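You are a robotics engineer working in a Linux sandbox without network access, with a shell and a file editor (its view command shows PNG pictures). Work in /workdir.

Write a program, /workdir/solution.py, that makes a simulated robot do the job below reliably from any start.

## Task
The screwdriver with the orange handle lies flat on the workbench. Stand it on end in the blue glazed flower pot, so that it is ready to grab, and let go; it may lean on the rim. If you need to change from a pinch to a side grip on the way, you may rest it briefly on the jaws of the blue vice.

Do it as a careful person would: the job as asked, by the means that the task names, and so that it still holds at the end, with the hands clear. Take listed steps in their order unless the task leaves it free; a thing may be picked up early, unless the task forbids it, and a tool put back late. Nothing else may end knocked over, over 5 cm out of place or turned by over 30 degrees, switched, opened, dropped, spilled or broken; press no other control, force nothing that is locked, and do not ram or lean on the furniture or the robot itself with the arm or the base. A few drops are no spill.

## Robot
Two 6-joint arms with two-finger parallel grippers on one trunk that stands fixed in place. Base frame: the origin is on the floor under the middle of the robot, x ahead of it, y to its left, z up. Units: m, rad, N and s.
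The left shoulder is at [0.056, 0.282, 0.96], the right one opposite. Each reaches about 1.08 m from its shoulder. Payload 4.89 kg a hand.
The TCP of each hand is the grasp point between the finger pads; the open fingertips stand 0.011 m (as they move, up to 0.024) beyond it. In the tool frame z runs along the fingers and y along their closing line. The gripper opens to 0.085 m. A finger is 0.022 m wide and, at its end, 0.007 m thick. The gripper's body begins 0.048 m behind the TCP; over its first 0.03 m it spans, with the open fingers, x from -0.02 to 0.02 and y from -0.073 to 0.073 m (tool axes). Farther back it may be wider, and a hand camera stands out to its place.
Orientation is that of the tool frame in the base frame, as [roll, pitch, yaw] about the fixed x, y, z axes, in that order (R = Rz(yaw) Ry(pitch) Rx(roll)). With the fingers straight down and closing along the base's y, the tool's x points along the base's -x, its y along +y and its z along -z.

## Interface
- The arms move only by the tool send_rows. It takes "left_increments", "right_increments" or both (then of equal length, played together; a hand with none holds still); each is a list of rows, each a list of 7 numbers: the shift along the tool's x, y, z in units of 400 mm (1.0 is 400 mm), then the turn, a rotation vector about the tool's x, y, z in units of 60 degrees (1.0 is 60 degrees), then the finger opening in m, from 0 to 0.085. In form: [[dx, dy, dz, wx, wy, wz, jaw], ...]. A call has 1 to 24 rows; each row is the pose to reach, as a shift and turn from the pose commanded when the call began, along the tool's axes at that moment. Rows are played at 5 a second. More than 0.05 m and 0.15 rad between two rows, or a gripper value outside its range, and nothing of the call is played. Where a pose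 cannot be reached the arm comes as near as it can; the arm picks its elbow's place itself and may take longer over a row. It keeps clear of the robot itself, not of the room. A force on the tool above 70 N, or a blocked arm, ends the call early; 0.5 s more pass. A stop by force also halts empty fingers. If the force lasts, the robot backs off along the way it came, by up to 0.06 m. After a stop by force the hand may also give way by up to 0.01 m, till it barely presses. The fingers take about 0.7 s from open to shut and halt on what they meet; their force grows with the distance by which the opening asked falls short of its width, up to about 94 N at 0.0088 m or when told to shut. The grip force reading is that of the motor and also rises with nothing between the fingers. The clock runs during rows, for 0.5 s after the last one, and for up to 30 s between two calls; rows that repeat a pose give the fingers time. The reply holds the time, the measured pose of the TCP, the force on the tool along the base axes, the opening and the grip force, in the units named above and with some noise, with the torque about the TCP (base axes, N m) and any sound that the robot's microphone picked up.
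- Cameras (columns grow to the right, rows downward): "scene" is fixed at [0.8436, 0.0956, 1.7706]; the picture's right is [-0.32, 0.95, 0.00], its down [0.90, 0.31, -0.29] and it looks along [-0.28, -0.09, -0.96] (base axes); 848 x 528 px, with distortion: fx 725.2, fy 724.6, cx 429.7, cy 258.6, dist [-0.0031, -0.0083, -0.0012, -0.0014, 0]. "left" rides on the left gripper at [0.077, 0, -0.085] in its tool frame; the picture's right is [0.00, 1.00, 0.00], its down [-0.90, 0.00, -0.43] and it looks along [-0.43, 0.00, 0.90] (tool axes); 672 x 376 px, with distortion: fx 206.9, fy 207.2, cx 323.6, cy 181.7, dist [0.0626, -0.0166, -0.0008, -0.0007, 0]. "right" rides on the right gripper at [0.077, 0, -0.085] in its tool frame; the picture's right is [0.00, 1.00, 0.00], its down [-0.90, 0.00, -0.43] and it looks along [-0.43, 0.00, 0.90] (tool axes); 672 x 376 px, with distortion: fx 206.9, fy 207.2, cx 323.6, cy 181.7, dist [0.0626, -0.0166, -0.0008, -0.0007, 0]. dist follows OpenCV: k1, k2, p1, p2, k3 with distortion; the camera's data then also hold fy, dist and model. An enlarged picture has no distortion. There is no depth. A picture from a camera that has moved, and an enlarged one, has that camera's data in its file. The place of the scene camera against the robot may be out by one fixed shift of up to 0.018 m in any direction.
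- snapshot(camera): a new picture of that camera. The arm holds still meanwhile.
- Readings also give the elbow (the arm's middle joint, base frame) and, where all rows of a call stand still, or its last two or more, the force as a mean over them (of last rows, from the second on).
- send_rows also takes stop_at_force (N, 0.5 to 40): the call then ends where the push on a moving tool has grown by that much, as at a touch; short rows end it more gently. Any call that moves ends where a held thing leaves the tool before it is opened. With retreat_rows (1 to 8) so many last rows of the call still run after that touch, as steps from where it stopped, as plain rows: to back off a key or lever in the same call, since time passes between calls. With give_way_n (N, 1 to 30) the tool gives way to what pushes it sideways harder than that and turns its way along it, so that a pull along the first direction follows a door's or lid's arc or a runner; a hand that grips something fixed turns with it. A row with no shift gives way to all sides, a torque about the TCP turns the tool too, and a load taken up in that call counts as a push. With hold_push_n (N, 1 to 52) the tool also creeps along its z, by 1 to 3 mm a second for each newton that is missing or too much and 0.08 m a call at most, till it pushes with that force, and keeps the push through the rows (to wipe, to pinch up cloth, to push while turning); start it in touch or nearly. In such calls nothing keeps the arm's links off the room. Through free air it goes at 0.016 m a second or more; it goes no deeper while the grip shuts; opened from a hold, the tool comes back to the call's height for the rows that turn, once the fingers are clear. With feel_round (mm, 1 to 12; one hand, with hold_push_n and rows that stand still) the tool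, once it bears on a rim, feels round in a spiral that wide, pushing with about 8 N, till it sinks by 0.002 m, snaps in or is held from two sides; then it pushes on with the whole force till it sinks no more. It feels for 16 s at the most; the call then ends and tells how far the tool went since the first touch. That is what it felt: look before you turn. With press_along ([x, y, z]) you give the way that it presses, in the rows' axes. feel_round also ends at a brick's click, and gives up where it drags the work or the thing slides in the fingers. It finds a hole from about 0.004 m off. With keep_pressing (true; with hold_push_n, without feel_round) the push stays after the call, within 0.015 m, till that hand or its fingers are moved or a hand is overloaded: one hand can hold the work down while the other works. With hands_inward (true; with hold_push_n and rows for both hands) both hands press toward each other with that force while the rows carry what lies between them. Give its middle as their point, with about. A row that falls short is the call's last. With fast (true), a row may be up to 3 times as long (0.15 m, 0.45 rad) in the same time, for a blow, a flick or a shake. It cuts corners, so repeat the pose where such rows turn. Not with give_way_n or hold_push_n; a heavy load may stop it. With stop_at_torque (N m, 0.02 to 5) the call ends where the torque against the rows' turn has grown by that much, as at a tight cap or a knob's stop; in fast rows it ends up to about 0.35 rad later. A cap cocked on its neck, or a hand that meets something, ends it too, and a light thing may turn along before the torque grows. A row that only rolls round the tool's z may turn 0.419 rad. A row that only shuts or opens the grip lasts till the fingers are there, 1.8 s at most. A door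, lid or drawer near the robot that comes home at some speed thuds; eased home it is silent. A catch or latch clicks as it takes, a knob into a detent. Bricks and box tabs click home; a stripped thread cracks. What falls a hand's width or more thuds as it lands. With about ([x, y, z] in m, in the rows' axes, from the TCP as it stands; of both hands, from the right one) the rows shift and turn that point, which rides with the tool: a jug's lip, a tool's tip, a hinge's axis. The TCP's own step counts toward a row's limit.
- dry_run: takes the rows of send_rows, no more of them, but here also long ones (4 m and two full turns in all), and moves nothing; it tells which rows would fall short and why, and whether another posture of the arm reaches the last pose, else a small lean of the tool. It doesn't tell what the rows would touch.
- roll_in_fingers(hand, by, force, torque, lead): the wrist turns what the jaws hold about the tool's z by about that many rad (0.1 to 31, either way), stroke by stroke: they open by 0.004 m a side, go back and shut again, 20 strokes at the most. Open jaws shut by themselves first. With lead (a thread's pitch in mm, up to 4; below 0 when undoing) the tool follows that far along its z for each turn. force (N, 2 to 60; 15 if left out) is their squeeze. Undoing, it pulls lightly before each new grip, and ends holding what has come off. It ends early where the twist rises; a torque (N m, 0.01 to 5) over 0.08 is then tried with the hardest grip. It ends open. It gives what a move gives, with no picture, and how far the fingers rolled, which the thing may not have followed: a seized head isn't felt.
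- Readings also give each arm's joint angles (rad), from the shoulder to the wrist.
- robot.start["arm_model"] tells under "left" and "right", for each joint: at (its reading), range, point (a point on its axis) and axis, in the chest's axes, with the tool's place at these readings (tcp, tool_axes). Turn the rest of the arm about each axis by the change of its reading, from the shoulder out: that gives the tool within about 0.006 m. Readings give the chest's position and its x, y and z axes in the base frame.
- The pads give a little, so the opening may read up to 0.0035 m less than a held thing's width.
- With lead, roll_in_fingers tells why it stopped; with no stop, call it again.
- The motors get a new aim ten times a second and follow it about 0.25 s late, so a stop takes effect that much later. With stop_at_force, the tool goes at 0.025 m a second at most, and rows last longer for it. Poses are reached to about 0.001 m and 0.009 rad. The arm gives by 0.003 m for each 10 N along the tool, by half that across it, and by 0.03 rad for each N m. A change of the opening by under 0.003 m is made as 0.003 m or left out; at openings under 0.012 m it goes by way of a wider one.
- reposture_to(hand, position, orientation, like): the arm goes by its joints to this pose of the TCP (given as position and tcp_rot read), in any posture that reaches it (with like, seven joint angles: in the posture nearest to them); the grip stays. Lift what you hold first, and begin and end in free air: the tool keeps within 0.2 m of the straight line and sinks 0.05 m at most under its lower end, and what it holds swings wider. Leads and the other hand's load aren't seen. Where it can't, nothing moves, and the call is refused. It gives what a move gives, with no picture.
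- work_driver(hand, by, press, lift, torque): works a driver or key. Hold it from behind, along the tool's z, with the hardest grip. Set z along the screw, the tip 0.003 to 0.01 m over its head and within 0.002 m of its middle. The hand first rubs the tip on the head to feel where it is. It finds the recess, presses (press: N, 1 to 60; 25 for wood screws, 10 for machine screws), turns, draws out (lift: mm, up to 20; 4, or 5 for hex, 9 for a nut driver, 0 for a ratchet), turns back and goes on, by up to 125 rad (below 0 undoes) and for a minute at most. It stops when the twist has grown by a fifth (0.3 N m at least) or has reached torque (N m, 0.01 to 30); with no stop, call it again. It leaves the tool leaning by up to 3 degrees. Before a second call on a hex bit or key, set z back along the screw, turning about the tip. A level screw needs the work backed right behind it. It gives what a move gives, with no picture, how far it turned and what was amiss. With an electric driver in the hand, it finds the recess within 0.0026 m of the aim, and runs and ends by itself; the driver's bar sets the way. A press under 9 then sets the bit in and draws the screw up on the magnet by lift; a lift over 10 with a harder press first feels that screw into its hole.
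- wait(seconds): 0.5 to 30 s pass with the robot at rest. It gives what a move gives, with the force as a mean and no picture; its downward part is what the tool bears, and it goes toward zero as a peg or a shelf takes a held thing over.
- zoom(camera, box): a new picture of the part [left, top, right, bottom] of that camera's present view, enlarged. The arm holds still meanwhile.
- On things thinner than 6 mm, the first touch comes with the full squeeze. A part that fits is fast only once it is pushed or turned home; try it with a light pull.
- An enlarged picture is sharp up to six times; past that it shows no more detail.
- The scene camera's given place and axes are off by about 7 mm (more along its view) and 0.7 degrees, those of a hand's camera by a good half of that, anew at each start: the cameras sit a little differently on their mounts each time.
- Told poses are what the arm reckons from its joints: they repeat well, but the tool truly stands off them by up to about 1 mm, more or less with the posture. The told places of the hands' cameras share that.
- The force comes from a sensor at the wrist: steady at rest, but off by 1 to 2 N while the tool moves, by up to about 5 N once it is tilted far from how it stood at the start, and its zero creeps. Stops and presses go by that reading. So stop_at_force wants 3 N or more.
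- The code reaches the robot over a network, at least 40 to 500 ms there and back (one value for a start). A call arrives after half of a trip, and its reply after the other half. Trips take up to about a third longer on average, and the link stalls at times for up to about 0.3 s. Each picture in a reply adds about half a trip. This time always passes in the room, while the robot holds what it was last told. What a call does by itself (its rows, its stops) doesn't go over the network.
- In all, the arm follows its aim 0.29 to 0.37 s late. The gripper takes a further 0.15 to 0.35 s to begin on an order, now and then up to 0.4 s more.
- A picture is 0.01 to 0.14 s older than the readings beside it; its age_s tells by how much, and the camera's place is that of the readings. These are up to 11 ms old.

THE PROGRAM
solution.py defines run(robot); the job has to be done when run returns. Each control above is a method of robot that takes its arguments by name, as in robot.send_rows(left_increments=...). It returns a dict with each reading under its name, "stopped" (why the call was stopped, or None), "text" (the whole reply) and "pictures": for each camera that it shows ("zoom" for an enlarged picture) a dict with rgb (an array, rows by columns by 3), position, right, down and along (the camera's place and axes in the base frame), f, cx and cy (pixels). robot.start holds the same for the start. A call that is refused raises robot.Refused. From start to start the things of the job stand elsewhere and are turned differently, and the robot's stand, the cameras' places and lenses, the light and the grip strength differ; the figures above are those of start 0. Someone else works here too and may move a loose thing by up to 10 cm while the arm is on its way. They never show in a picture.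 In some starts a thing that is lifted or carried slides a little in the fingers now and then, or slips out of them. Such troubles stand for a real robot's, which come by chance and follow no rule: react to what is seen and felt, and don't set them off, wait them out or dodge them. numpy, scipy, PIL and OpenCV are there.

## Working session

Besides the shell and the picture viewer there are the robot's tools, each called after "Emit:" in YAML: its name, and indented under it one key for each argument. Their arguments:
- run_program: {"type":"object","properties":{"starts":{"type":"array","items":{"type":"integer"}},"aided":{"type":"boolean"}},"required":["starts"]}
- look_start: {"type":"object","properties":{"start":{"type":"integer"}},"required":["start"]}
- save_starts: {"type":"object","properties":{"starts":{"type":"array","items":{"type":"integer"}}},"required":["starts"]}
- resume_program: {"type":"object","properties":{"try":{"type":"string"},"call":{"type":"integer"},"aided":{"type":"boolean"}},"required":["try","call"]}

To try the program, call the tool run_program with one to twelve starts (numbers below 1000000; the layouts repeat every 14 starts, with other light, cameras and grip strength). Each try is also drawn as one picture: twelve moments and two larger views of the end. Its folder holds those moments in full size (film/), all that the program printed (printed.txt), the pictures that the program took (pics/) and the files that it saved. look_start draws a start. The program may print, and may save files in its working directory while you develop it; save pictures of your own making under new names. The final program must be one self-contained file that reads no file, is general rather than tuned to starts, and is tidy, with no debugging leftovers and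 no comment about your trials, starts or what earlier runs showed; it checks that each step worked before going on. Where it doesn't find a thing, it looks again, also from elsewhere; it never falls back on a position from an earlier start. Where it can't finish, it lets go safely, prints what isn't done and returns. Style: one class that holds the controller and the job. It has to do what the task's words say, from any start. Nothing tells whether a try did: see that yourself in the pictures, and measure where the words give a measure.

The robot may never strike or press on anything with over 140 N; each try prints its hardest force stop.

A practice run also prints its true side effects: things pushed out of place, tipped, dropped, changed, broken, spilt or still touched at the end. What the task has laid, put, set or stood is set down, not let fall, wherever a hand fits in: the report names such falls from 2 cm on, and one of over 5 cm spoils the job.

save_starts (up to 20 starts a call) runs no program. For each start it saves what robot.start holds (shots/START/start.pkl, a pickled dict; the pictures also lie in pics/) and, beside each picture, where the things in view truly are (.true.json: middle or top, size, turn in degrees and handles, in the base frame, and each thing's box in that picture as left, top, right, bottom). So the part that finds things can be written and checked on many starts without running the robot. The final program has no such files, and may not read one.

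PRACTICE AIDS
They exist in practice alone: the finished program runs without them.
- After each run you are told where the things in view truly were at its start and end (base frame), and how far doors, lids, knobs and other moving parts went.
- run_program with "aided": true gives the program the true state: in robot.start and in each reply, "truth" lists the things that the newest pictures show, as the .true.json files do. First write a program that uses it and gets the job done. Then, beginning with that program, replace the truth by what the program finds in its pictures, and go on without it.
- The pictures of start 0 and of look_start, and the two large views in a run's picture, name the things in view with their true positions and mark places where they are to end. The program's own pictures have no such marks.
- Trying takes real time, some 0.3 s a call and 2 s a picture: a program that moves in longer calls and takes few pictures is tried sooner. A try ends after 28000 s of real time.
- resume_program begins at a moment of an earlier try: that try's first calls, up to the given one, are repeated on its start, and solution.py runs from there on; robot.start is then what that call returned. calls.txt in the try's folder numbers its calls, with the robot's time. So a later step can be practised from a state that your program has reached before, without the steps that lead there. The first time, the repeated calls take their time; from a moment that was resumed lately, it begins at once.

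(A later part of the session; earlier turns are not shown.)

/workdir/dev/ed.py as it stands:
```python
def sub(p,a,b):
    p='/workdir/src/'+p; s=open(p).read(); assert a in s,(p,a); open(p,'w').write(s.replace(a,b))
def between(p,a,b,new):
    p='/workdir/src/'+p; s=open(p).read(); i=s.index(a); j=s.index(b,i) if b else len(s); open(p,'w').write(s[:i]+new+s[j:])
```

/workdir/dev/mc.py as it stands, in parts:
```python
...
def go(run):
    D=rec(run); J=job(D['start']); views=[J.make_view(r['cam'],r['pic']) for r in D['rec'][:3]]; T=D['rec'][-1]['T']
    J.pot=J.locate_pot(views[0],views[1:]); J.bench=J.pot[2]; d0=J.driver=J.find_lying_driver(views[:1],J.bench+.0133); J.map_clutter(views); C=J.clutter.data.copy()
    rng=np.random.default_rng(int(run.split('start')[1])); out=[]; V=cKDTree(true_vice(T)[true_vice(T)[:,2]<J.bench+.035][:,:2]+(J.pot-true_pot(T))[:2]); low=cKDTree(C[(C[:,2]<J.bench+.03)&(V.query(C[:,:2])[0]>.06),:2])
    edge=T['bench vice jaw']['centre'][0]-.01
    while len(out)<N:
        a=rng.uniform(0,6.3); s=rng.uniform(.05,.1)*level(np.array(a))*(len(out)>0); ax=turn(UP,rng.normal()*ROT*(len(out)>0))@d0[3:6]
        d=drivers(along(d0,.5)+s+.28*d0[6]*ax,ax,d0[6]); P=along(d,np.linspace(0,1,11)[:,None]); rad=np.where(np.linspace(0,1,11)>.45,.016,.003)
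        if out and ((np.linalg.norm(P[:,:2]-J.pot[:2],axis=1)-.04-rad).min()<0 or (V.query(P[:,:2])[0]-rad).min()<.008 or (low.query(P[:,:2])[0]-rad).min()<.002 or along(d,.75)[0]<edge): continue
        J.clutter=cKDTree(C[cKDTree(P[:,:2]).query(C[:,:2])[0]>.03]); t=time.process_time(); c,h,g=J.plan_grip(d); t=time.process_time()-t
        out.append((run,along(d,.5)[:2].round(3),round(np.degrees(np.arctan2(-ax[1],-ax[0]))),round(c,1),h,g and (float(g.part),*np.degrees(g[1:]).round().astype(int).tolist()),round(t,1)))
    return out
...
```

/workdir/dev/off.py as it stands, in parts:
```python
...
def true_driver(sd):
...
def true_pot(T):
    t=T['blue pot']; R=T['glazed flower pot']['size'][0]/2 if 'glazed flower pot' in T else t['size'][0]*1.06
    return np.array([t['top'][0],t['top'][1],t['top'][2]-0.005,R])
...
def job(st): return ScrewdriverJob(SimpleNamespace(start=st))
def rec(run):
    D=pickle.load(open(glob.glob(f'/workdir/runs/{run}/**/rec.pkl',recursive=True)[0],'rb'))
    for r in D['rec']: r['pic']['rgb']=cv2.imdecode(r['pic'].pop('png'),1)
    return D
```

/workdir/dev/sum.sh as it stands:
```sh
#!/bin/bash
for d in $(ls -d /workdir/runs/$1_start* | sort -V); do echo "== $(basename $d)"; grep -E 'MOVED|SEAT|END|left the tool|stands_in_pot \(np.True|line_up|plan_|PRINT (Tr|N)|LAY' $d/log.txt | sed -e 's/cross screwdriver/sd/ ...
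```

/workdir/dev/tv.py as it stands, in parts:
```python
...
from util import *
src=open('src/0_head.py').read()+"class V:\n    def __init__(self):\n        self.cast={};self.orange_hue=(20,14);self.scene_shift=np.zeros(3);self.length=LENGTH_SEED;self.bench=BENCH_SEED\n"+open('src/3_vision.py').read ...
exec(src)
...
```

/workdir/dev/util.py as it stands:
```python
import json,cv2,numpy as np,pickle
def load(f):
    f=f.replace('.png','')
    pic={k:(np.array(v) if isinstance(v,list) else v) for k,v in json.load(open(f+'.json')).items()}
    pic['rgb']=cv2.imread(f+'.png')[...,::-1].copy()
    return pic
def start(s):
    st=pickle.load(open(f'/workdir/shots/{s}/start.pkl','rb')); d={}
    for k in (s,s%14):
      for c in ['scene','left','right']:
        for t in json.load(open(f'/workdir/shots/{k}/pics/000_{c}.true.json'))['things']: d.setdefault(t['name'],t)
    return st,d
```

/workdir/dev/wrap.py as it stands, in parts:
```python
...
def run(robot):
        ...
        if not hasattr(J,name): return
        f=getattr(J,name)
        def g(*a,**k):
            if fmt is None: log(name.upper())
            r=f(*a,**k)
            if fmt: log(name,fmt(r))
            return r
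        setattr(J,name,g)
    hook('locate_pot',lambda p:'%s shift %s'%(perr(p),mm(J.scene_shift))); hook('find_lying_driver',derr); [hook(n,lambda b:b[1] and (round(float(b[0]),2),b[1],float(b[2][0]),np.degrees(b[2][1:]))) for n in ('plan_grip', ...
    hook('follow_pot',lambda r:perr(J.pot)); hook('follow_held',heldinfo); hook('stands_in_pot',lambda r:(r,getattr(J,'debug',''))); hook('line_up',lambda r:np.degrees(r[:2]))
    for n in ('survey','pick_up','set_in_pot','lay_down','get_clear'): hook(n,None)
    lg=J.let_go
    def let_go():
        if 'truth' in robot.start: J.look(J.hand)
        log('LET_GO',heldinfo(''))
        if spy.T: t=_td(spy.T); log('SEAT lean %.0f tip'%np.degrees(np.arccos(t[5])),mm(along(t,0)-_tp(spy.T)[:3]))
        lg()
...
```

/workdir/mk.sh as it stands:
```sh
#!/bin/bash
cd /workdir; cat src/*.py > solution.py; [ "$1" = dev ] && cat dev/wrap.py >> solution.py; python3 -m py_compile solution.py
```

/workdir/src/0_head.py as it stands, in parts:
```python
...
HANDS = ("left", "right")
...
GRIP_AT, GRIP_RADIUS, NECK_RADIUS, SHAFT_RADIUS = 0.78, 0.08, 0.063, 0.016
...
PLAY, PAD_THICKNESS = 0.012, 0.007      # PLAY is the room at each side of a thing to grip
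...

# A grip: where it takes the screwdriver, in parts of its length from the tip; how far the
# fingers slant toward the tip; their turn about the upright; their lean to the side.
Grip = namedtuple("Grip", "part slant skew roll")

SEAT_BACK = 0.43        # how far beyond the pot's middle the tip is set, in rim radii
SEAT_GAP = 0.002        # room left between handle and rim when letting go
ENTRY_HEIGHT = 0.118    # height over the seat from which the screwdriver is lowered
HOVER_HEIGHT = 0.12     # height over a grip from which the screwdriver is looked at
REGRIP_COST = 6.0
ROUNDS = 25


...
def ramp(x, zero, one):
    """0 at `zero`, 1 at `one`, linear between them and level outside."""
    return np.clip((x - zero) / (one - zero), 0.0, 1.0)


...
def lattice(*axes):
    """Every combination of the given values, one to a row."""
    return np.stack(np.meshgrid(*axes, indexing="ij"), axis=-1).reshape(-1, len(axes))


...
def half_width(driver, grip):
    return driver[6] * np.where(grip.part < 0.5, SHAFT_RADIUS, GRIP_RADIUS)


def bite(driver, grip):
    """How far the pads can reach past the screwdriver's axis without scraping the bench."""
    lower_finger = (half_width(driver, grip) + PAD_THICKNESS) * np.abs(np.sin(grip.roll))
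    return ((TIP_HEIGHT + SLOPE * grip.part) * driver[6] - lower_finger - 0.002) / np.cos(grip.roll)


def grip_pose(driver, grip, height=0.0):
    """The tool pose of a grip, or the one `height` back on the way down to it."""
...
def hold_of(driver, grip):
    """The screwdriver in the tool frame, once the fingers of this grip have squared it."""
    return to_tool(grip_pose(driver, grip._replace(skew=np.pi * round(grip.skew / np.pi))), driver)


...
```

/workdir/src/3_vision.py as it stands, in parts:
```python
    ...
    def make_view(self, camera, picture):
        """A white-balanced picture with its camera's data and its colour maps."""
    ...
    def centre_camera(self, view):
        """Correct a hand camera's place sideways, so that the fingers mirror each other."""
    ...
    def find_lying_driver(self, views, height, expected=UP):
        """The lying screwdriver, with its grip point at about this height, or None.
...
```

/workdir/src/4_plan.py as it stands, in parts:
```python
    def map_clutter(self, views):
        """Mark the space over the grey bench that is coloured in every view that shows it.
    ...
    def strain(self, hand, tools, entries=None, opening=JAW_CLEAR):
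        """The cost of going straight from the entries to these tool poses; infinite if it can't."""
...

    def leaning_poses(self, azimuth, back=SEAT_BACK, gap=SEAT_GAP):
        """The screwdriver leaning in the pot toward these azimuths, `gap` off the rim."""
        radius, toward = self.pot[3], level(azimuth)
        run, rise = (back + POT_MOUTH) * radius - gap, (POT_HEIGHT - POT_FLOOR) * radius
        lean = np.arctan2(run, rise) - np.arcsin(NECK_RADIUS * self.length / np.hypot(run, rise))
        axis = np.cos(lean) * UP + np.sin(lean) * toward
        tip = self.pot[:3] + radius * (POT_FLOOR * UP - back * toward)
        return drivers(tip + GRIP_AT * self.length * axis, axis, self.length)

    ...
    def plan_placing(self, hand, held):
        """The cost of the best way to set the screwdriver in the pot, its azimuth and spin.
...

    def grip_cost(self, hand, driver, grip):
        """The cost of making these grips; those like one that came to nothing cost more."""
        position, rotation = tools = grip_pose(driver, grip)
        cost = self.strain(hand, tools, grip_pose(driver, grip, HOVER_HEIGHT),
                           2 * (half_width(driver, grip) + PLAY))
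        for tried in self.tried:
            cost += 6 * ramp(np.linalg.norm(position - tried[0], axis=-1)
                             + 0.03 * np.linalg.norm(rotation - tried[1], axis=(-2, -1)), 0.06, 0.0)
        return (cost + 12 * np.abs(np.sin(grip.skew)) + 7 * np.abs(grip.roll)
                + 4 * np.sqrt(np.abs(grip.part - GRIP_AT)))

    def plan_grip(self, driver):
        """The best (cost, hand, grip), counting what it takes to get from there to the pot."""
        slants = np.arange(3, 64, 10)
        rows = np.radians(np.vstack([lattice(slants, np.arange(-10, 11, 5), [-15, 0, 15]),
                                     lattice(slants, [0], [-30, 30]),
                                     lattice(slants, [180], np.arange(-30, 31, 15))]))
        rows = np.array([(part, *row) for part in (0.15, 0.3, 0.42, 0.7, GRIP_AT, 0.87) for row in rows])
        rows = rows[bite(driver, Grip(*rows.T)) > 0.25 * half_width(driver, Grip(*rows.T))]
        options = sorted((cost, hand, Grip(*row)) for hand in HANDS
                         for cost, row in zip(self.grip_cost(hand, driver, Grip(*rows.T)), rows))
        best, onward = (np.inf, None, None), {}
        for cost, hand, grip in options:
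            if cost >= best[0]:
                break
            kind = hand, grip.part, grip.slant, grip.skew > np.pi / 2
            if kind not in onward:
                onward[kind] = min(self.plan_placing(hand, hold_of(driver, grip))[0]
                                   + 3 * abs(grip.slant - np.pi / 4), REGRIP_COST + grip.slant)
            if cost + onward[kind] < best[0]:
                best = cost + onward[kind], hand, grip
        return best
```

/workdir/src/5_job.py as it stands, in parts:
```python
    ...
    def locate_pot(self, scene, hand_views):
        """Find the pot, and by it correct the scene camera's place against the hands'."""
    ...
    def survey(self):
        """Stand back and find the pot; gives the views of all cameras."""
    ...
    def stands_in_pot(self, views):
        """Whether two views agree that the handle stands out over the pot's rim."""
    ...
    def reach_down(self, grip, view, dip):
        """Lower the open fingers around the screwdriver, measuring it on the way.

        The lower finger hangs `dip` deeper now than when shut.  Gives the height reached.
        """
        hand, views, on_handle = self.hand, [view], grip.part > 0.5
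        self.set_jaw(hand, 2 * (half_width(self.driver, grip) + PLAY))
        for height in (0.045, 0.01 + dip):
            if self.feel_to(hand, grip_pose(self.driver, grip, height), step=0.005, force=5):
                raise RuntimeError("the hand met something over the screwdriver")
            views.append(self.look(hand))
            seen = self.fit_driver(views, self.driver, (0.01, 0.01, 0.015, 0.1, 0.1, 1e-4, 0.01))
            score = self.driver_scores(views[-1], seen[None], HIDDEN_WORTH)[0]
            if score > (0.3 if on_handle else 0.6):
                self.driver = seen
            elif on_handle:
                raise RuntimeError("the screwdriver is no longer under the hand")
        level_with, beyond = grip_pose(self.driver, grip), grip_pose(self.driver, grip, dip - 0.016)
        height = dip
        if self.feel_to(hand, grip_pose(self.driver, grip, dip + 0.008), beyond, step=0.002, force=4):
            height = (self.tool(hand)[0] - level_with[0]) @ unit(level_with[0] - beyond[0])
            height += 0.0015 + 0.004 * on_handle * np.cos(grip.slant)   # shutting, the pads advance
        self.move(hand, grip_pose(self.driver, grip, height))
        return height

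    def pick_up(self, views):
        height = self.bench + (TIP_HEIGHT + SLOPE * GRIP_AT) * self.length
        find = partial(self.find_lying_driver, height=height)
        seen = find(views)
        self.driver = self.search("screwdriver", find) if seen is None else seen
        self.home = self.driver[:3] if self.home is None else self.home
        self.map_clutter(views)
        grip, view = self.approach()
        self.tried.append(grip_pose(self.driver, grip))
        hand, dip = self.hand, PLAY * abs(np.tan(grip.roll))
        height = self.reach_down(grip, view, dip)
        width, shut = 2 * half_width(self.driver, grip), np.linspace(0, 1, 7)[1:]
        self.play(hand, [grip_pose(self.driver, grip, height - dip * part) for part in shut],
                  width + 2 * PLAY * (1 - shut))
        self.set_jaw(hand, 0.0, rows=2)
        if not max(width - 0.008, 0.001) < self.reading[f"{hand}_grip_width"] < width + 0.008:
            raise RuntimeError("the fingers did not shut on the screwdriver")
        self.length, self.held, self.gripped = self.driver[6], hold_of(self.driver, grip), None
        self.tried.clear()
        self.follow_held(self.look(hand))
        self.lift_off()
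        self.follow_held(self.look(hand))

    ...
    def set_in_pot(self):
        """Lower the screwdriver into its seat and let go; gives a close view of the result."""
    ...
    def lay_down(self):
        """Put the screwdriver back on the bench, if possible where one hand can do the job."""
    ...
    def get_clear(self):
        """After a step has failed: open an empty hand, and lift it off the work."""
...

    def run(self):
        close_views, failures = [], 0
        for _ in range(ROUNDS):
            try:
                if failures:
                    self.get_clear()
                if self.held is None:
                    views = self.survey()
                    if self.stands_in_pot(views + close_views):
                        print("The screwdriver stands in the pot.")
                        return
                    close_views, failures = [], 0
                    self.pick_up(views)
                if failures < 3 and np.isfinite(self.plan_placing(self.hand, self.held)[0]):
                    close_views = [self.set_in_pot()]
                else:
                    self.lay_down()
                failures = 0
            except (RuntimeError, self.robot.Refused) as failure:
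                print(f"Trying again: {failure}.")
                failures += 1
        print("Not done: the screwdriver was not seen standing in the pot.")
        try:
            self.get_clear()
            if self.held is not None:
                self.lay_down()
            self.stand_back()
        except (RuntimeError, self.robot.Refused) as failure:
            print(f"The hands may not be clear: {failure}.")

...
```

```bash
cd /workdir/dev && cat > hard.py <<'E'
from off import *
def setup(run,i):
    D=rec(run); J=job(D['start']); views=[]
    for r in D['rec'][i:i+3]:
        J.reading=r['r']; v=J.make_view(r['cam'],r['pic']); views.append(v)
        if r['cam'] in HANDS: J.centre_camera(v)
    J.pot=J.locate_pot(views[0],views[1:]); J.bench=J.pot[2]; J.driver=J.find_lying_driver(views,J.bench+.0133); J.map_clutter(views); J.T=r['T']
    return J
if __name__=='__main__':
  for run,i in (('017_start27',5),('016_start13',0)):
    J=setup(run,i); d=J.driver; print(d,J.pot)
    rows=np.radians(lattice(np.arange(-17,74,10),np.arange(-90,91,15),np.arange(-45,46,15)))
    rows=np.array([(p,*r) for p in (.15,.3,.42,.55,.62,.7,.78,.87,.95) for r in rows]); out=[]
    for h in HANDS:
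        g=Grip(*rows.T); c=J.strain(h,grip_pose(d,g),grip_pose(d,g,HOVER_HEIGHT),2*((half_width(d,g)+.011*np.abs(np.sin(g.skew)))/np.maximum(np.cos(g.skew),.3)+PLAY))
        ok=np.isfinite(c)&(bite(d,g)>0)&(np.abs(g.skew)<1.1)
        out+=[(round(k,1),h,r[0],*np.degrees(r[1:]).round()) for k,r in zip(c[ok],rows[ok])]
    for o in sorted(out)[:25]: print(*o)
E
python3 hard.py
```

```text
[ 0.946 -0.125  0.893 -0.994 -0.087  0.059  0.198] [ 0.916 -0.055  0.882  0.054]
1.5 right 0.78 23.0 45.0 30.0
1.6 right 0.95 23.0 -60.0 0.0
1.7 right 0.95 13.0 -60.0 15.0
1.8 right 0.95 13.0 60.0 30.0
1.9 right 0.95 23.0 60.0 30.0
2.3 right 0.87 23.0 60.0 30.0
3.0 right 0.87 13.0 45.0 30.0
4.3 right 0.95 33.0 -60.0 0.0
4.7 right 0.95 13.0 -45.0 15.0
6.8 right 0.78 33.0 60.0 30.0
7.7 right 0.78 33.0 45.0 30.0
8.2 right 0.95 23.0 -45.0 15.0
9.1 right 0.95 63.0 -60.0 -30.0
9.6 right 0.95 43.0 -60.0 -15.0
10.1 right 0.95 33.0 -60.0 -15.0
11.4 right 0.95 53.0 -60.0 -30.0
12.2 right 0.78 23.0 -60.0 15.0
12.3 right 0.87 23.0 45.0 30.0
12.3 right 0.87 33.0 60.0 30.0
12.5 right 0.55 33.0 30.0 15.0
12.5 right 0.95 53.0 -60.0 -15.0
12.8 right 0.78 23.0 30.0 30.0
13.1 right 0.95 43.0 -30.0 15.0
13.2 right 0.95 33.0 -30.0 15.0
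13.2 right 0.95 33.0 60.0 30.0
[ 0.943 -0.129  0.89  -0.991 -0.117  0.059  0.195] [ 0.921 -0.055  0.879  0.054]
0.6 right 0.95 23.0 -60.0 0.0
1.1 right 0.95 13.0 -45.0 15.0
1.2 right 0.95 43.0 -60.0 -15.0
1.3 right 0.95 33.0 -60.0 -15.0
1.4 right 0.95 13.0 -60.0 15.0
1.4 right 0.95 53.0 -60.0 -30.0
1.6 right 0.87 23.0 60.0 30.0
1.6 right 0.95 43.0 -60.0 -30.0
1.7 right 0.87 33.0 -60.0 0.0
1.7 right 0.95 33.0 -60.0 0.0
1.8 right 0.95 23.0 -30.0 15.0
1.8 right 0.95 63.0 -60.0 -30.0
2.3 right 0.78 23.0 -60.0 15.0
2.3 right 0.87 23.0 -60.0 0.0
2.3 right 0.87 23.0 -45.0 15.0
3.3 right 0.95 23.0 60.0 30.0
3.4 right 0.87 13.0 -45.0 15.0
4.0 right 0.95 13.0 -30.0 15.0
4.4 right 0.95 33.0 -60.0 -30.0
6.2 right 0.87 33.0 60.0 30.0
6.4 right 0.87 13.0 45.0 30.0
6.6 right 0.95 13.0 -15.0 30.0
6.9 right 0.95 33.0 -45.0 0.0
7.5 right 0.95 23.0 -45.0 0.0
8.3 right 0.87 23.0 -60.0 15.0
```

```bash
cd /workdir/dev && cat > hard2.py <<'E'
from hard import *
for run,i in (('017_start27',5),('016_start13',0)):
    J=setup(run,i); d=J.driver; print(d,J.pot, true_driver(J.T['cross screwdriver']),true_pot(J.T))
    rows=np.radians(lattice(np.arange(-17,74,5),np.arange(-15,16,5),[-45,-30,-22,-15,-7,0,7,15,22,30,45]))
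    rows=np.array([(p,*r) for p in (.15,.3,.42,.55,.62,.7,.78,.87,.95) for r in rows]); out=[]
    for h in HANDS:
        g=Grip(*rows.T); c=J.strain(h,grip_pose(d,g),grip_pose(d,g,.08),2*(half_width(d,g)+.005))
        ok=np.isfinite(c)&(bite(d,g)>0.002)
        out+=[(round(k,1),h,r[0],*np.degrees(r[1:]).round()) for k,r in zip(c[ok],rows[ok])]
    for o in sorted(out)[:25]: print(*o)
E
python3 hard2.py
```

```text
[ 0.946 -0.125  0.893 -0.994 -0.087  0.059  0.198] [ 0.916 -0.055  0.882  0.054] [ 0.948 -0.12   0.893 -0.995 -0.087  0.057  0.192] [ 0.919 -0.051  0.88   0.054]
6.1 right 0.55 23.0 10.0 15.0
8.6 right 0.95 48.0 -5.0 22.0
8.8 right 0.95 48.0 5.0 30.0
9.2 right 0.95 43.0 -5.0 22.0
9.3 right 0.95 3.0 -15.0 30.0
9.4 right 0.55 23.0 5.0 15.0
10.3 right 0.95 43.0 5.0 30.0
10.7 right 0.55 28.0 15.0 15.0
11.1 right 0.95 38.0 5.0 30.0
11.3 right 0.7 18.0 15.0 22.0
11.5 right 0.95 8.0 -15.0 30.0
11.6 right 0.95 48.0 0.0 22.0
12.0 right 0.95 33.0 5.0 30.0
12.1 right 0.95 3.0 -10.0 30.0
12.3 right 0.95 48.0 -5.0 15.0
12.5 right 0.95 48.0 0.0 30.0
12.7 right 0.95 28.0 5.0 30.0
12.9 right 0.95 18.0 -15.0 22.0
13.3 right 0.95 23.0 5.0 30.0
13.5 right 0.95 53.0 10.0 30.0
13.7 right 0.7 18.0 10.0 22.0
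13.9 right 0.55 23.0 -15.0 15.0
14.0 right 0.95 18.0 5.0 30.0
14.2 right 0.95 28.0 0.0 30.0
14.4 right 0.95 48.0 10.0 30.0
[ 0.943 -0.129  0.89  -0.991 -0.117  0.059  0.195] [ 0.921 -0.055  0.879  0.054] [ 0.942 -0.125  0.893 -0.991 -0.122  0.057  0.192] [ 0.919 -0.05   0.88   0.054]
1.8 right 0.95 48.0 10.0 30.0
2.2 right 0.95 18.0 -15.0 22.0
2.2 right 0.95 48.0 0.0 22.0
2.3 right 0.95 23.0 -15.0 22.0
2.4 right 0.95 13.0 -15.0 22.0
2.4 right 0.95 43.0 0.0 22.0
2.4 right 0.95 48.0 5.0 22.0
2.6 right 0.95 28.0 -15.0 15.0
2.7 right 0.95 38.0 0.0 22.0
2.8 right 0.95 3.0 -15.0 30.0
2.8 right 0.95 3.0 -10.0 30.0
2.8 right 0.95 38.0 -15.0 7.0
2.9 right 0.95 23.0 -15.0 15.0
3.1 right 0.95 48.0 0.0 15.0
3.4 right 0.95 3.0 -5.0 30.0
4.3 right 0.95 8.0 -15.0 30.0
4.4 right 0.95 33.0 -15.0 7.0
4.8 right 0.95 53.0 15.0 30.0
5.0 right 0.95 33.0 0.0 22.0
5.5 right 0.95 43.0 5.0 22.0
5.7 right 0.95 8.0 -15.0 22.0
5.8 right 0.95 48.0 15.0 30.0
5.9 right 0.95 8.0 -10.0 30.0
6.1 right 0.95 53.0 10.0 22.0
6.2 right 0.95 28.0 15.0 30.0
```

```bash
cd /workdir/dev && python3 - <<'E'
from ed import *
between('0_head.py','# A grip: where','SEAT_BACK','''# A grip: where it takes the screwdriver, in parts of its length from the tip; how far the
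# fingers slant toward the tip; their turn about the upright; their lean to the side; and the
# room at each side of the screwdriver before they shut.
Grip = namedtuple("Grip", "part slant skew roll play")
GRIP_CHOICES = Grip(part=(0.15, 0.3, 0.42, 0.55, 0.7, GRIP_AT, 0.87, 0.94),
                    slant=np.radians(np.arange(3, 64, 10)),
                    skew=np.radians([-12, -6, 0, 6, 12, 180]),
                    roll=np.radians([-30, -22, -12, 0, 12, 22, 30]),
                    play=(0.005, PLAY))

''')
sub('0_head.py','''    return driver[6] * np.where(grip.part < 0.5, SHAFT_RADIUS, GRIP_RADIUS)
''','''    return driver[6] * np.interp(grip.part, (0.5, 0.51, GRIP_AT),
                                 (SHAFT_RADIUS, NECK_RADIUS, GRIP_RADIUS))


def awkwardness(grip):
    """The cost of departing from a roomy, square grip on the thick of the handle."""
    return (4 * np.sqrt(np.abs(grip.part - GRIP_AT)) + 12 * np.abs(np.sin(grip.skew))
            + 7 * np.abs(grip.roll) + 400 * (PLAY - grip.play))
''')
between('4_plan.py','    def grip_cost',None,'''    def grip_cost(self, hand, driver, grip):
        """The cost of making these grips; those like one that came to nothing cost more."""
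        position, rotation = tools = grip_pose(driver, grip)
        cost = self.strain(hand, tools, grip_pose(driver, grip, HOVER_HEIGHT),
                           2 * (half_width(driver, grip) + grip.play))
        for tried in self.tried:
            cost += 6 * ramp(np.linalg.norm(position - tried[0], axis=-1)
                             + 0.03 * np.linalg.norm(rotation - tried[1], axis=(-2, -1)), 0.06, 0.0)
        return cost + awkwardness(grip)

    def plan_grip(self, driver):
        """The best (cost, hand, grip), counting what it takes to get from there to the pot."""
        rows = lattice(*GRIP_CHOICES)
        rows = rows[bite(driver, Grip(*rows.T)) > 0.2 * half_width(driver, Grip(*rows.T))]
        best, onward = (np.inf, None, None), {}
        for batch in np.array_split(rows[np.argsort(awkwardness(Grip(*rows.T)))], 20):
            if awkwardness(Grip(*batch[0])) >= best[0]:
                break
            options = [(cost, hand, Grip(*row)) for hand in HANDS
                       for cost, row in zip(self.grip_cost(hand, driver, Grip(*batch.T)), batch)]
            for cost, hand, grip in sorted(options):
                if cost >= best[0]:
                    break
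                kind = hand, grip.part, grip.slant, grip.skew > np.pi / 2
                if kind not in onward:
                    onward[kind] = min(self.plan_placing(hand, hold_of(driver, grip))[0]
                                       + 3 * abs(grip.slant - np.pi / 4), REGRIP_COST + grip.slant)
                if cost + onward[kind] < best[0]:
                    best = cost + onward[kind], hand, grip
        return best

''')
sub('5_job.py','2 * (half_width(self.driver, grip) + PLAY))','2 * (half_width(self.driver, grip) + grip.play))')
sub('5_job.py','PLAY * abs(np.tan(grip.roll))','grip.play * abs(np.tan(grip.roll))')
sub('5_job.py','width + 2 * PLAY * (1 - shut)','width + 2 * grip.play * (1 - shut)')
E
sed -i 's/\*np.degrees(g\[1:\]).round().astype(int).tolist())/*np.degrees(g[1:4]).round().astype(int).tolist(),float(g.play))/' mc.py; sed -i 's/np.degrees(b\[2\]\[1:\])))/np.degrees(b[2][1:4]),float(b[2][4])))/' wrap.py
time python3 mc.py 30 0.06 $(cd ../runs; ls -d 012_* 011_start11 011_start12); python3 -c "
from hard import *
for run,i in (('017_start27',5),('016_start13',0)):
    J=setup(run,i); print(J.plan_grip(J.driver))
"
```

```text
012_start10 [ 0.85  -0.053] -72 9.5 right (0.42, 33, 180, 0, 0.012) 0.8
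012_start10 [ 0.875 -0.054] -66 8.6 left (0.94, 53, 6, -22, 0.012) 0.8
012_start10 [ 0.873 -0.087] -69 9.6 right (0.55, 13, 180, 12, 0.012) 0.9
012_start13 [ 1.005 -0.134] 6 7.4 right (0.94, 43, 0, 22, 0.012) 0.7
012_start13 [ 1.01  -0.117] 3 26.6 right (0.94, 43, -6, 22, 0.005) 1.0
012_start13 [ 1.011 -0.202] 5 9.7 right (0.7, 23, -12, -12, 0.012) 0.9
012_start13 [ 1.013 -0.129] 5 15.1 right (0.94, 43, 0, 22, 0.005) 1.0
012_start13 [ 1.006 -0.138] 4 8.9 right (0.94, 43, 0, 22, 0.012) 0.9
012_start13 [ 0.998 -0.208] 3 10.3 left (0.94, 43, 12, -22, 0.012) 1.0
012_start18 [ 0.882 -0.136] -14 7.2 right (0.94, 43, -6, 22, 0.012) 0.8
012_start18 [ 0.871 -0.106] -13 11.2 right (0.15, 13, 0, 12, 0.012) 0.8
012_start20 [ 0.979 -0.056] 90 10.5 right (0.87, 13, 0, -22, 0.005) 1.4
012_start21 [ 0.997 -0.183] 15 8.4 right (0.87, 23, 0, -22, 0.012) 0.9
012_start21 [ 0.969 -0.205] 13 12.5 right (0.87, 23, 0, -22, 0.005) 1.0
420 fail 0 regrip 14 roll Counter({0: 323, -12: 60, 12: 22, 22: 8, -22: 7}) slant Counter({43: 238, 23: 57, 33: 55, 3: 36, 13: 25, 53: 9}) Counter({0.78: 369, 0.94: 32, 0.7: 8, 0.87: 8, 0.42: 1, 0.55: 1, 0.15: 1}) t [0.3 1.4]
(np.float64(18.609345392331377), 'right', Grip(part=np.float64(0.94), slant=np.float64(0.7504915783575618), skew=np.float64(-0.10471975511965978), roll=np.float64(0.3839724354387525), play=np.float64(0.005)))
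(np.float64(10.165722915797884), 'right', Grip(part=np.float64(0.94), slant=np.float64(0.7504915783575618), skew=np.float64(0.0), roll=np.float64(0.3839724354387525), play=np.float64(0.005)))
real	1m8.026s
user	2m13.553s
sys	0m0.326s
```

```bash
cd /workdir/dev && python3 - <<'E'
from ed import *
sub('0_head.py','''    return (4 * np.sqrt(np.abs(grip.part - GRIP_AT)) + 12 * np.abs(np.sin(grip.skew))
            + 7 * np.abs(grip.roll) + 400 * (PLAY - grip.play))''','''    return (np.interp(np.abs(grip.part - GRIP_AT), (0.0, 0.17, 0.7), (0.0, 2.6, 3.3))
            + 12 * np.abs(np.sin(grip.skew)) + 7 * np.abs(grip.roll) + 400 * (PLAY - grip.play))''')
between('5_job.py','    def run(self):','        print("Not done','''    def run(self):
        close_views, failures = [], 0
        for _ in range(MOST_STEPS):
            try:
                if failures:
                    self.get_clear()
                if self.held is None:
                    views = self.survey()
                    if self.stands_in_pot(views + close_views):
                        print("The screwdriver stands in the pot.")
                        return
                    close_views = []
                    self.pick_up(views)
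                elif failures < 3 and np.isfinite(self.plan_placing(self.hand, self.held)[0]):
                    close_views = [self.set_in_pot()]
                else:
                    self.lay_down()
                failures = 0
            except (RuntimeError, self.robot.Refused) as failure:
                print(f"Trying again: {failure}.")
                failures += 1
''')
sub('0_head.py','ROUNDS = 25','MOST_STEPS = 40')
E
cd ..; ./mk.sh dev; grep -n -B2 -A3 'GET_CLEAR' runs/017_start27/log.txt | head -12 | cut -c1-150
```

```text
19-  #10 pic 4 left
20-PRINT Trying again: the screwdriver is no longer under the hand.
21:GET_CLEAR
22-  #11 t21.6 l n8 [0.8536, -0.1545, 1.0673] w0.0552 f0 F[-0.5, -1.3, 0.2]  
23-SURVEY
24-  #12 t27.2 l n24 [0.5197, 0.4197, 1.2494] w0.0552 f0 F[0.3, -1.6, 0.3]  
--
32-plan_grip None
33-PRINT Trying again: no hand can get at the screwdriver.
34:GET_CLEAR
35-SURVEY
36-  #16 pic 8 scene
```

Emit:
resume_program:
  try: "017_start27"
  call: 12
  aided: true

```text
start 27: the program ran to its end; ended at 85 s after 35 calls; force stops 0; side effects: none; picture: runs/018_start27/film.png
truly, at the start (base frame, m): cross screwdriver middle [0.912, -0.152, 0.895], turned 4.0 degrees; blue pot top [0.919, -0.051, 0.885], turned -93.0 degrees; bench vice handle middle [0.764, -0.327, 0.935], turned to 0.0 degrees (shut 0.0, open 360.0); bench vice jaw middle [0.813, -0.322, 0.961], slid to 0.0 (shut -0.02, open 0.052)
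truly, at the end (base frame, m): cross screwdriver middle [0.915, -0.07, 0.963], turned 118.0 degrees; blue pot top [0.908, -0.044, 0.885], turned -92.0 degrees; bench vice handle middle [0.764, -0.327, 0.935], turned to 0.0 degrees (shut 0.0, open 360.0); bench vice jaw middle [0.813, -0.322, 0.961], slid to 0.0 (shut -0.02, open 0.052)
truly, parts that move: bench vice handle turns from 0 (shut) to 360 (open) degrees: 0 at the start, 0 to 0 on the way, 0 at the end; bench vice jaw slides from -20 (shut) to 52 (open) mm: 0 at the start, 0 to 0 on the way, 0 at the end; garden pressure sprayer relief button slides from 0 (shut) to 6 (open) mm: -0 at the start, -0 to -0 on the way, -0 at the end; garden pressure sprayer pump handle slides from 0 (shut) to 140 (open) mm: -0 at the start, -0 to -0 on the way, -0 at the end
The screwdriver stands in the pot.
```

Emit:
resume_program:
  try: "012_start13"
  call: 12
  aided: true

```text
start 13: the program ran to its end; ended at 95 s after 36 calls; force stops 0; side effects: none; picture: runs/019_start13/film.png
truly, at the start (base frame, m): cross screwdriver middle [0.912, -0.152, 0.895], turned 4.0 degrees; blue pot top [0.919, -0.05, 0.885], turned -93.0 degrees; bench vice handle middle [0.764, -0.326, 0.935], turned to 0.0 degrees (shut 0.0, open 360.0); bench vice jaw middle [0.813, -0.321, 0.961], slid to 0.0 (shut -0.02, open 0.052)
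truly, at the end (base frame, m): cross screwdriver middle [0.926, -0.079, 0.972], turned 125.0 degrees; blue pot top [0.907, -0.045, 0.885], turned -94.0 degrees; bench vice handle middle [0.764, -0.326, 0.935], turned to 0.0 degrees (shut 0.0, open 360.0); bench vice jaw middle [0.813, -0.321, 0.961], slid to 0.0 (shut -0.02, open 0.052)
truly, parts that move: bench vice handle turns from 0 (shut) to 360 (open) degrees: 0 at the start, 0 to 0 on the way, 0 at the end; bench vice jaw slides from -20 (shut) to 52 (open) mm: 0 at the start, 0 to 0 on the way, 0 at the end; garden pressure sprayer relief button slides from 0 (shut) to 6 (open) mm: -0 at the start, -0 to -0 on the way, -0 at the end; garden pressure sprayer pump handle slides from 0 (shut) to 140 (open) mm: -0 at the start, -0 to -0 on the way, -0 at the end
The screwdriver stands in the pot.
```

Emit:
resume_program:
  try: "012_start23"
  call: 13
  aided: true

```text
start 23: the program ran to its end; ended at 130 s after 63 calls; force stops 0; side effects: none; picture: runs/020_start23/film.png
truly, at the start (base frame, m): cross screwdriver middle [0.859, -0.339, 0.904], turned 0.0 degrees; blue pot top [0.906, 0.065, 0.894], turned 83.0 degrees; bench vice handle middle [0.717, -0.481, 0.944], turned to 0.0 degrees (shut 0.0, open 360.0); glazed flower pot middle [0.906, 0.065, 0.934], turned 83.0 degrees; bench vice jaw middle [0.766, -0.482, 0.97], slid to 0.0 (shut -0.02, open 0.052)
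truly, at the end (base frame, m): cross screwdriver middle [0.922, 0.045, 0.973], turned 132.0 degrees; blue pot top [0.906, 0.064, 0.894], turned 83.0 degrees; bench vice handle middle [0.717, -0.481, 0.944], turned to 0.0 degrees (shut 0.0, open 360.0); bench vice jaw middle [0.766, -0.482, 0.97], slid to 0.0 (shut -0.02, open 0.052)
truly, parts that move: bench vice handle turns from 0 (shut) to 360 (open) degrees: 0 at the start, 0 to 0 on the way, 0 at the end; bench vice jaw slides from -20 (shut) to 52 (open) mm: 0 at the start, 0 to 0 on the way, 0 at the end; garden pressure sprayer pump handle slides from 0 (shut) to 140 (open) mm: -0 at the start, -0 to -0 on the way, -0 at the end; ultrasonic cleaner switch turns from 0 (shut) to 50 (open) degrees: -0 at the start, -0 to -0 on the way, -0 at the end
Trying again: the screwdriver slipped out of the fingers.
The screwdriver stands in the pot.
```

```bash
cd /workdir/runs; for r in 018_start27 019_start13; do cut -c1-190 $r/log.txt | grep -v ' pic '; echo; done; ../dev/sum.sh 020
```

```text
SURVEY
locate_pot err [-3.  -4.1  1.7 -0. ] shift [-10.5  -8.6  -0. ]
stands_in_pot (np.False_, (array([0., 0., 0.], dtype=float32), array([0, 0, 0])))
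PICK_UP
find_lying_driver grip err [-2.4 -4.9 -0.2] tip err [ 2.2 -4.9 -0.7] dL 6.0
plan_grip (19.66, 'right', 0.94, array([43., -6., 22.]), 0.005)
  #4 t35.7 r n22 [0.9183, -0.1796, 1.0225] w0.0664 f0 F[0.9, 0.3, 0.8]  
find_lying_driver grip err [-4.9  0.6  1.7] tip err [-2.3 -2.   1.3] dL 3.0
follow_pot err [-6.   9.4 -1.  -1.8]
  #6 t37.7 r n1 [0.9183, -0.1796, 1.0225] w0.0413 f0 F[0.7, 0.3, 0.7]  
  #7 t41.7 r n16 [0.9094, -0.1457, 0.9552] w0.0413 f0 F[0.9, 0.9, 0.1]  
  #9 t44.2 r n7 [0.9063, -0.1329, 0.9242] w0.0413 f0 F[1.2, 1.9, 0.7]  
  #11 t47.0 r n14 [0.9047, -0.128, 0.9126] w0.0413 f0 F[0.5, 1.6, 1.2] stopped in row 10 (right hand): TOUCH 
  #12 t48.2 r n2 [0.9061, -0.131, 0.9157] w0.0413 f0 F[0.4, 1.6, 0.3]  
  #13 t50.3 r n6 [0.9061, -0.13, 0.9139] w0.0312 f0 F[0.7, 1.6, 0.1]  
  #14 t52.1 r n2 [0.906, -0.1299, 0.9139] w0.0296 f92 F[0.6, 2.1, 0.6]  
follow_held None est [15.   1.2 42.4] 43.0 true [19.   4.5 44.1] 43.1 grip err [-4.6  2.8  0. ] tip err [-0.6 -5.8 -3.5] dL 4.8 pot err [-6.   8.4 -1.  -1.8]
  #16 t54.2 r n5 [0.8662, -0.1299, 0.9394] w0.0296 f92 F[1.1, 1.4, -0.4]  
follow_held None est [19.5  0.9 37.3] 51.7 true [18.6  4.5 44.3] 43.0 grip err [-4.1  0.6  6.8] tip err [ -3.8  -1.1 -18.9] dL 4.8 pot err [-6.   8.4 -1.  -1.8]
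SET_IN_POT
  #18 t60.1 r n24 [0.9344, -0.1156, 1.1817] w0.0296 f92 F[0.9, 0.8, -0.2]  
  #19 t61.5 r n3 [0.9277, -0.1162, 1.169] w0.0296 f91 F[0.9, 1.4, -0.7]  
follow_held None est [19.9  3.7 36.9] 51.7 true [18.8  3.7 44.6] 43.7 grip err [-4.2 -2.2  6.2] tip err [14.8  2.9 -2.4] dL 4.8 pot err [-6.   7.4 -1.  -1.8]
follow_pot err [ 2.2 -0.5  1.8  0.1]
line_up [285.  60.]
  #21 t63.0 r n2 [0.9361, -0.1282, 1.1693] w0.0296 f91 F[0.4, 1.4, -0.8]  
follow_held None est [17.3  5.2 39.3] 47.0 true [18.2  3.8 44.4] 44.0 grip err [-1.4 -0.6  5.1] tip err [ 7.5 11.4  5.8] dL 4.8 pot err [ 2.2 -0.5  1.8  0.1]
  #23 t66.6 r n12 [0.926, -0.1284, 1.1136] w0.0296 f92 F[0.9, 1.1, -0.6]  
follow_held None est [13.2  3.7 43.4] 56.4 true [18.2  2.8 44.7] 43.4 grip err [ 3.6 -1.   3.7] tip err [37.  -2.1 -5. ] dL 4.8 pot err [-0.8 -1.5  2.8  0.7]
  #25 t69.1 r n7 [0.9271, -0.131, 1.0805] w0.0296 f92 F[0.7, 1.0, -0.2]  
MOVED blue pot [0.919, -0.049, 0.885] [0.908, -0.044, 0.885] -93.0 -92.0
follow_held None est [21.9  3.1 34.7] 55.1 true [18.1  3.4 44.6] 43.3 grip err [-7.6 -2.3  7. ] tip err [21.3  0.4 -5.2] dL 4.8 pot err [ 9.6 -6.9  5.   0.3]
  #27 t74.1 r n24 [0.9362, -0.1296, 1.0582] w0.0296 f92 F[0.6, 1.0, 0.7] stopped in row 20 (right hand): TOUCH 
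LET_GO  est [21.9  3.1 34.7] 55.1 true [18.1  3.3 44.7] 43.0 grip err [-7.8 -2.3  7. ] tip err [21.9 -0.2 -5.2] dL 4.8 pot err [ 8.6 -7.1  7.5 -0.3]
SEAT lean 39 tip [-19.5  16.4  19.4]
  #29 t77.9 r n10 [0.9363, -0.1303, 1.0581] w0.0664 f0 F[1.0, 0.8, 0.3]  
  #30 t80.1 r n7 [0.9109, -0.1492, 1.1587] w0.0669 f0 F[1.2, 1.1, -0.2]  
MOVED cross screwdriver [0.917, -0.08, 0.975] [0.915, -0.07, 0.963] 128.0 118.0
SURVEY
  #32 t84.2 r n15 [0.5205, -0.4191, 1.2519] w0.0664 f0 F[0.9, 1.2, 0.3]  
locate_pot err [-3.4 -4.1  4.  -1. ] shift [-11.2  -8.2  -0. ]
stands_in_pot (np.True_, (array([0.91, 0.93, 0.36, 0.92], dtype=float32), array([294, 294, 285, 294])))
PRINT The screwdriver stands in the pot.
END lean 36 tip [-10.   27.1   4.5]

SURVEY
locate_pot err [ 1.6 -4.5 -0.9 -0.1] shift [ 4.3 -0.3  0. ]
stands_in_pot (np.False_, (array([0., 0., 0.], dtype=float32), array([0, 0, 0])))
PICK_UP
find_lying_driver grip err [-0.4 -4.9  1.8] tip err [ 1.  -5.5  1.5] dL 1.6
plan_grip (11.02, 'right', 0.94, array([43.,  0., 22.]), 0.005)
  #4 t34.0 r n21 [0.9159, -0.1846, 1.0259] w0.0660 f0 F[0.8, -0.4, 0.8]  
find_lying_driver grip err [ 2.3  3.7 -0.3] tip err [ 7.1  2.7 -0.8] dL 6.0
follow_pot err [ 1.4 12.6 -1.8 -0.9]
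  #6 t36.5 r n1 [0.9158, -0.1848, 1.0264] w0.0425 f0 F[0.8, -0.1, 0.7]  
  #7 t40.9 r n17 [0.9101, -0.1481, 0.9544] w0.0425 f0 F[0.7, -0.2, 1.2]  
  #9 t43.5 r n6 [0.9074, -0.1383, 0.9276] w0.0420 f0 F[0.3, -0.1, 1.2]  
  #11 t47.4 r n13 [0.9055, -0.1322, 0.9119] w0.0425 f0 F[1.0, 0.0, 2.1] stopped in row 13 (right hand): TOUCH 
  #12 t48.7 r n2 [0.9067, -0.1347, 0.9153] w0.0425 f0 F[0.4, -0.1, 0.5]  
  #13 t50.8 r n6 [0.9068, -0.1344, 0.9131] w0.0312 f0 F[0.8, 0.2, 0.8]  
  #14 t53.2 r n2 [0.9073, -0.1337, 0.913] w0.0299 f35 F[1.0, -0.4, 0.8]  
follow_held None est [17.9 -2.1 37.2] 43.0 true [13.8  0.6 38.5] 43.2 grip err [2.3 1.3 4.3] tip err [ 3.7 -7.6  1.2] dL 0.9 pot err [ 1.4 12.6 -1.8 -0.9]
  #16 t55.5 r n4 [0.8867, -0.134, 0.9387] w0.0299 f35 F[1.1, 0.1, -0.2]  
follow_held None est [18.6 -1.7 36.6] 45.6 true [13.1  0.5 38.8] 43.0 grip err [2.9 0.3 5.6] tip err [ 3.2 -4.4 -3.9] dL 0.9 pot err [ 1.4 12.6 -1.8 -0.9]
SET_IN_POT
  #18 t61.9 r n24 [0.9522, -0.1077, 1.1783] w0.0299 f34 F[0.8, -0.2, -0.7]  
  #19 t63.2 r n2 [0.9495, -0.1067, 1.1636] w0.0299 f34 F[0.6, -0.1, -0.5]  
follow_held None est [17.3  0.3 37.4] 44.1 true [11.9 -0.4 38.1] 43.6 grip err [-5.1  1.5 -1.1] tip err [-4.   8.6  1.3] dL 0.9 pot err [ 1.4 12.6 -1.8 -0.9]
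follow_pot err [-4.7  2.  -0.9 -0.2]
line_up [300.  60.]
  #21 t65.1 r n2 [0.9405, -0.1194, 1.1638] w0.0299 f34 F[0.8, 0.5, -0.4]  
follow_held None est [15.3  0.6 39.4] 43.0 true [12.2 -0.  37.9] 43.5 grip err [-1.9  2.  -2.2] tip err [-3.2  7.9  0.6] dL 0.9 pot err [-4.7  2.  -0.9 -0.2]
  #23 t69.0 r n12 [0.9373, -0.119, 1.106] w0.0297 f35 F[0.8, 0.0, -0.3]  
follow_held None est [16.   1.3 37.6] 58.5 true [11.5  0.2 38.4] 44.2 grip err [-4.2  1.8 -0.9] tip err [32.9  5.8 -5.4] dL 0.9 pot err [-4.6  2.2 -1.5 -0.1]
  #25 t72.6 r n10 [0.9489, -0.1207, 1.0663] w0.0297 f34 F[0.5, 0.2, -0.6]  
MOVED blue pot [0.919, -0.05, 0.885] [0.907, -0.045, 0.885] -93.0 -94.0
follow_held None est [17.5  1.  37.5] 44.8 true [11.4 -0.2 38.3] 44.0 grip err [-6.   2.1  0.2] tip err [-4.4  3.8 -0.9] dL 0.9 pot err [ 7.1 -3.1 -0.6 -0.2]
  #27 t78.9 r n24 [0.9387, -0.1216, 1.0615] w0.0297 f34 F[1.0, 0.3, -0.6]  
  #28 t82.0 r n24 [0.9375, -0.121, 1.0527] w0.0297 f35 F[0.5, 0.0, 1.6] stopped in row 11 (right hand): TOUCH 
LET_GO  est [17.5  1.  37.5] 44.8 true [11.5 -0.  38.4] 44.2 grip err [-5.6  2.4 -1. ] tip err [-4.3  2.8 -2.1] dL 0.9 pot err [ 3.3 -3.8  2.9 -0.5]
SEAT lean 34 tip [-4.4 13.8 13.8]
  #30 t86.4 r n10 [0.9373, -0.1208, 1.0529] w0.0664 f0 F[0.8, 0.1, 1.0]  
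  #31 t88.7 r n7 [0.9079, -0.1441, 1.1497] w0.0664 f0 F[1.1, 0.2, 0.5]  
SURVEY
  #33 t93.1 r n15 [0.5179, -0.4195, 1.2477] w0.0664 f0 F[1.2, 0.0, 1.0]  
locate_pot err [ 2.  -3.9 -1.4 -0.5] shift [ 4.3 -0.3  0. ]
stands_in_pot (np.True_, (array([0.68, 0.49, 0.  , 0.92], dtype=float32), array([300, 312, 291, 309])))
PRINT The screwdriver stands in the pot.
END lean 25 tip [4.9 3.2 4.3]

== 020_start23
plan_grip (11.71, 'right', 0.3, ([23., 0., 0.]), 0.012);plan_grip (12.47, 'right', 0.94, ([ 43., 6., -22.]), 0.005); #23 t58.3 r n5 [0.8022, -0.3795, 0.9473] w0.0000 f18 F[1.4, -0.4, -1.3] stopped in row 5 (right hand): the held thing left the t;: the screwdriver slipped out of the fingers.;MOVED sd [0.932, -0.386, 0.904] [0.914, -0.392, 0.904] 2.0 -1.0;plan_grip (10.7, 'right', 0.94, ([ 43., 0., -22.]), 0.005);line_up [300. 60.];SEAT lean 33 tip [-11.6 17.8 3.6];ok (([0.62, 0.05, 0. , 0.91]), ([312, 270, 288, 306])));END lean 38 tip [-22. 23.2 4.4];
```

```bash
cd /workdir/dev; cat th2.py tipv.py; python3 mv.py 018_start27:6,7,8,9,10,11 019_start13:8,10,11
```

```text
from off import *
from multiprocessing import Pool
mm=lambda v:np.round(np.asarray(v)*1000).astype(int)
f=lambda h:np.degrees(np.arctan2(-h[5],-h[3]))
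def go(run):
    D=rec(run); J=job(D['start']); line=''; d=None
    for r in D['rec'][:3]: J.make_view(r['cam'],r['pic'])
    for i,r in enumerate(D['rec'][:32]):
        if r['cam']!=r['hand'] or r['where'][0] in('survey','search'): continue
        v=J.make_view(r['cam'],r['pic']); t=true_driver(r['T']['cross screwdriver']); J.reading=r['r']; J.hand=r['hand']; tl=J.tool(J.hand); J.pot=true_pot(r['T'])
        if 'approach' in r['where']: d=J.find_lying_driver(v,t[2]+.003); views=[v]
        elif 'pick_up' in r['where'] and not r['held'] and d is not None:
            views.append(v); d=J.fit_driver(views,d,(0.01, 0.01, 0.015, 0.1, 0.1, 1e-4, 0.01)); J.length=d[6]
            if len(views)==3:
                a,b=to_tool(tl,d),to_tool(tl,t); line+='\n%s grip %s dL %s |'%(run,mm((a-b)[:3]),mm(d[6]-t[6])); J.held=to_tool(shifted(tl,-.011*UP),d); J.held[4]=0; J.held[3:6]=unit(J.held[3:6]); J.gripped=None
        elif r['held']:
            t0=time.process_time(); J.follow_held(v); b=to_tool(tl,t)
            line+=' %.0f%s'%(f(J.held)-f(b),str(mm(along(J.held,0)-along(b,0)).tolist()).replace(' ',''))
    return line[1:]
cv2.setNumThreads(1)
for l in Pool(4).map(go,sys.argv[1:]): print(l)
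from off import *
out=[]
for a in sys.argv[1:]:
    run,sel=a.split(':'); D=rec(run); J=job(D['start'])
    for r in D['rec'][:3]: J.make_view(r['cam'],r['pic'])
    for i in map(int,sel.split(',')):
        r=D['rec'][i]; v=J.make_view(r['cam'],r['pic']); S=2.5
        im=cv2.resize(r['pic']['rgb'][...,::-1],None,fx=S,fy=S,interpolation=cv2.INTER_CUBIC); im=cv2.convertScaleAbs(im,alpha=1.4)
        P=lambda x:tuple(((J.project(v,x)+.5)*S).round().astype(int).tolist())
        d=true_driver(r['T']['cross screwdriver'])
        for part in J.driver_parts(d,UP):
            for a,b in J.outline(v,part,False): cv2.line(im,P(part[a]),P(part[b]),(0,255,0),1)
        cv2.circle(im,P(along(d,0)),4,(0,0,255),1)
        out.append(im[:,int(245*S):int(405*S)])
cv2.imwrite('/workdir/my/m.png',np.hstack(out))
```

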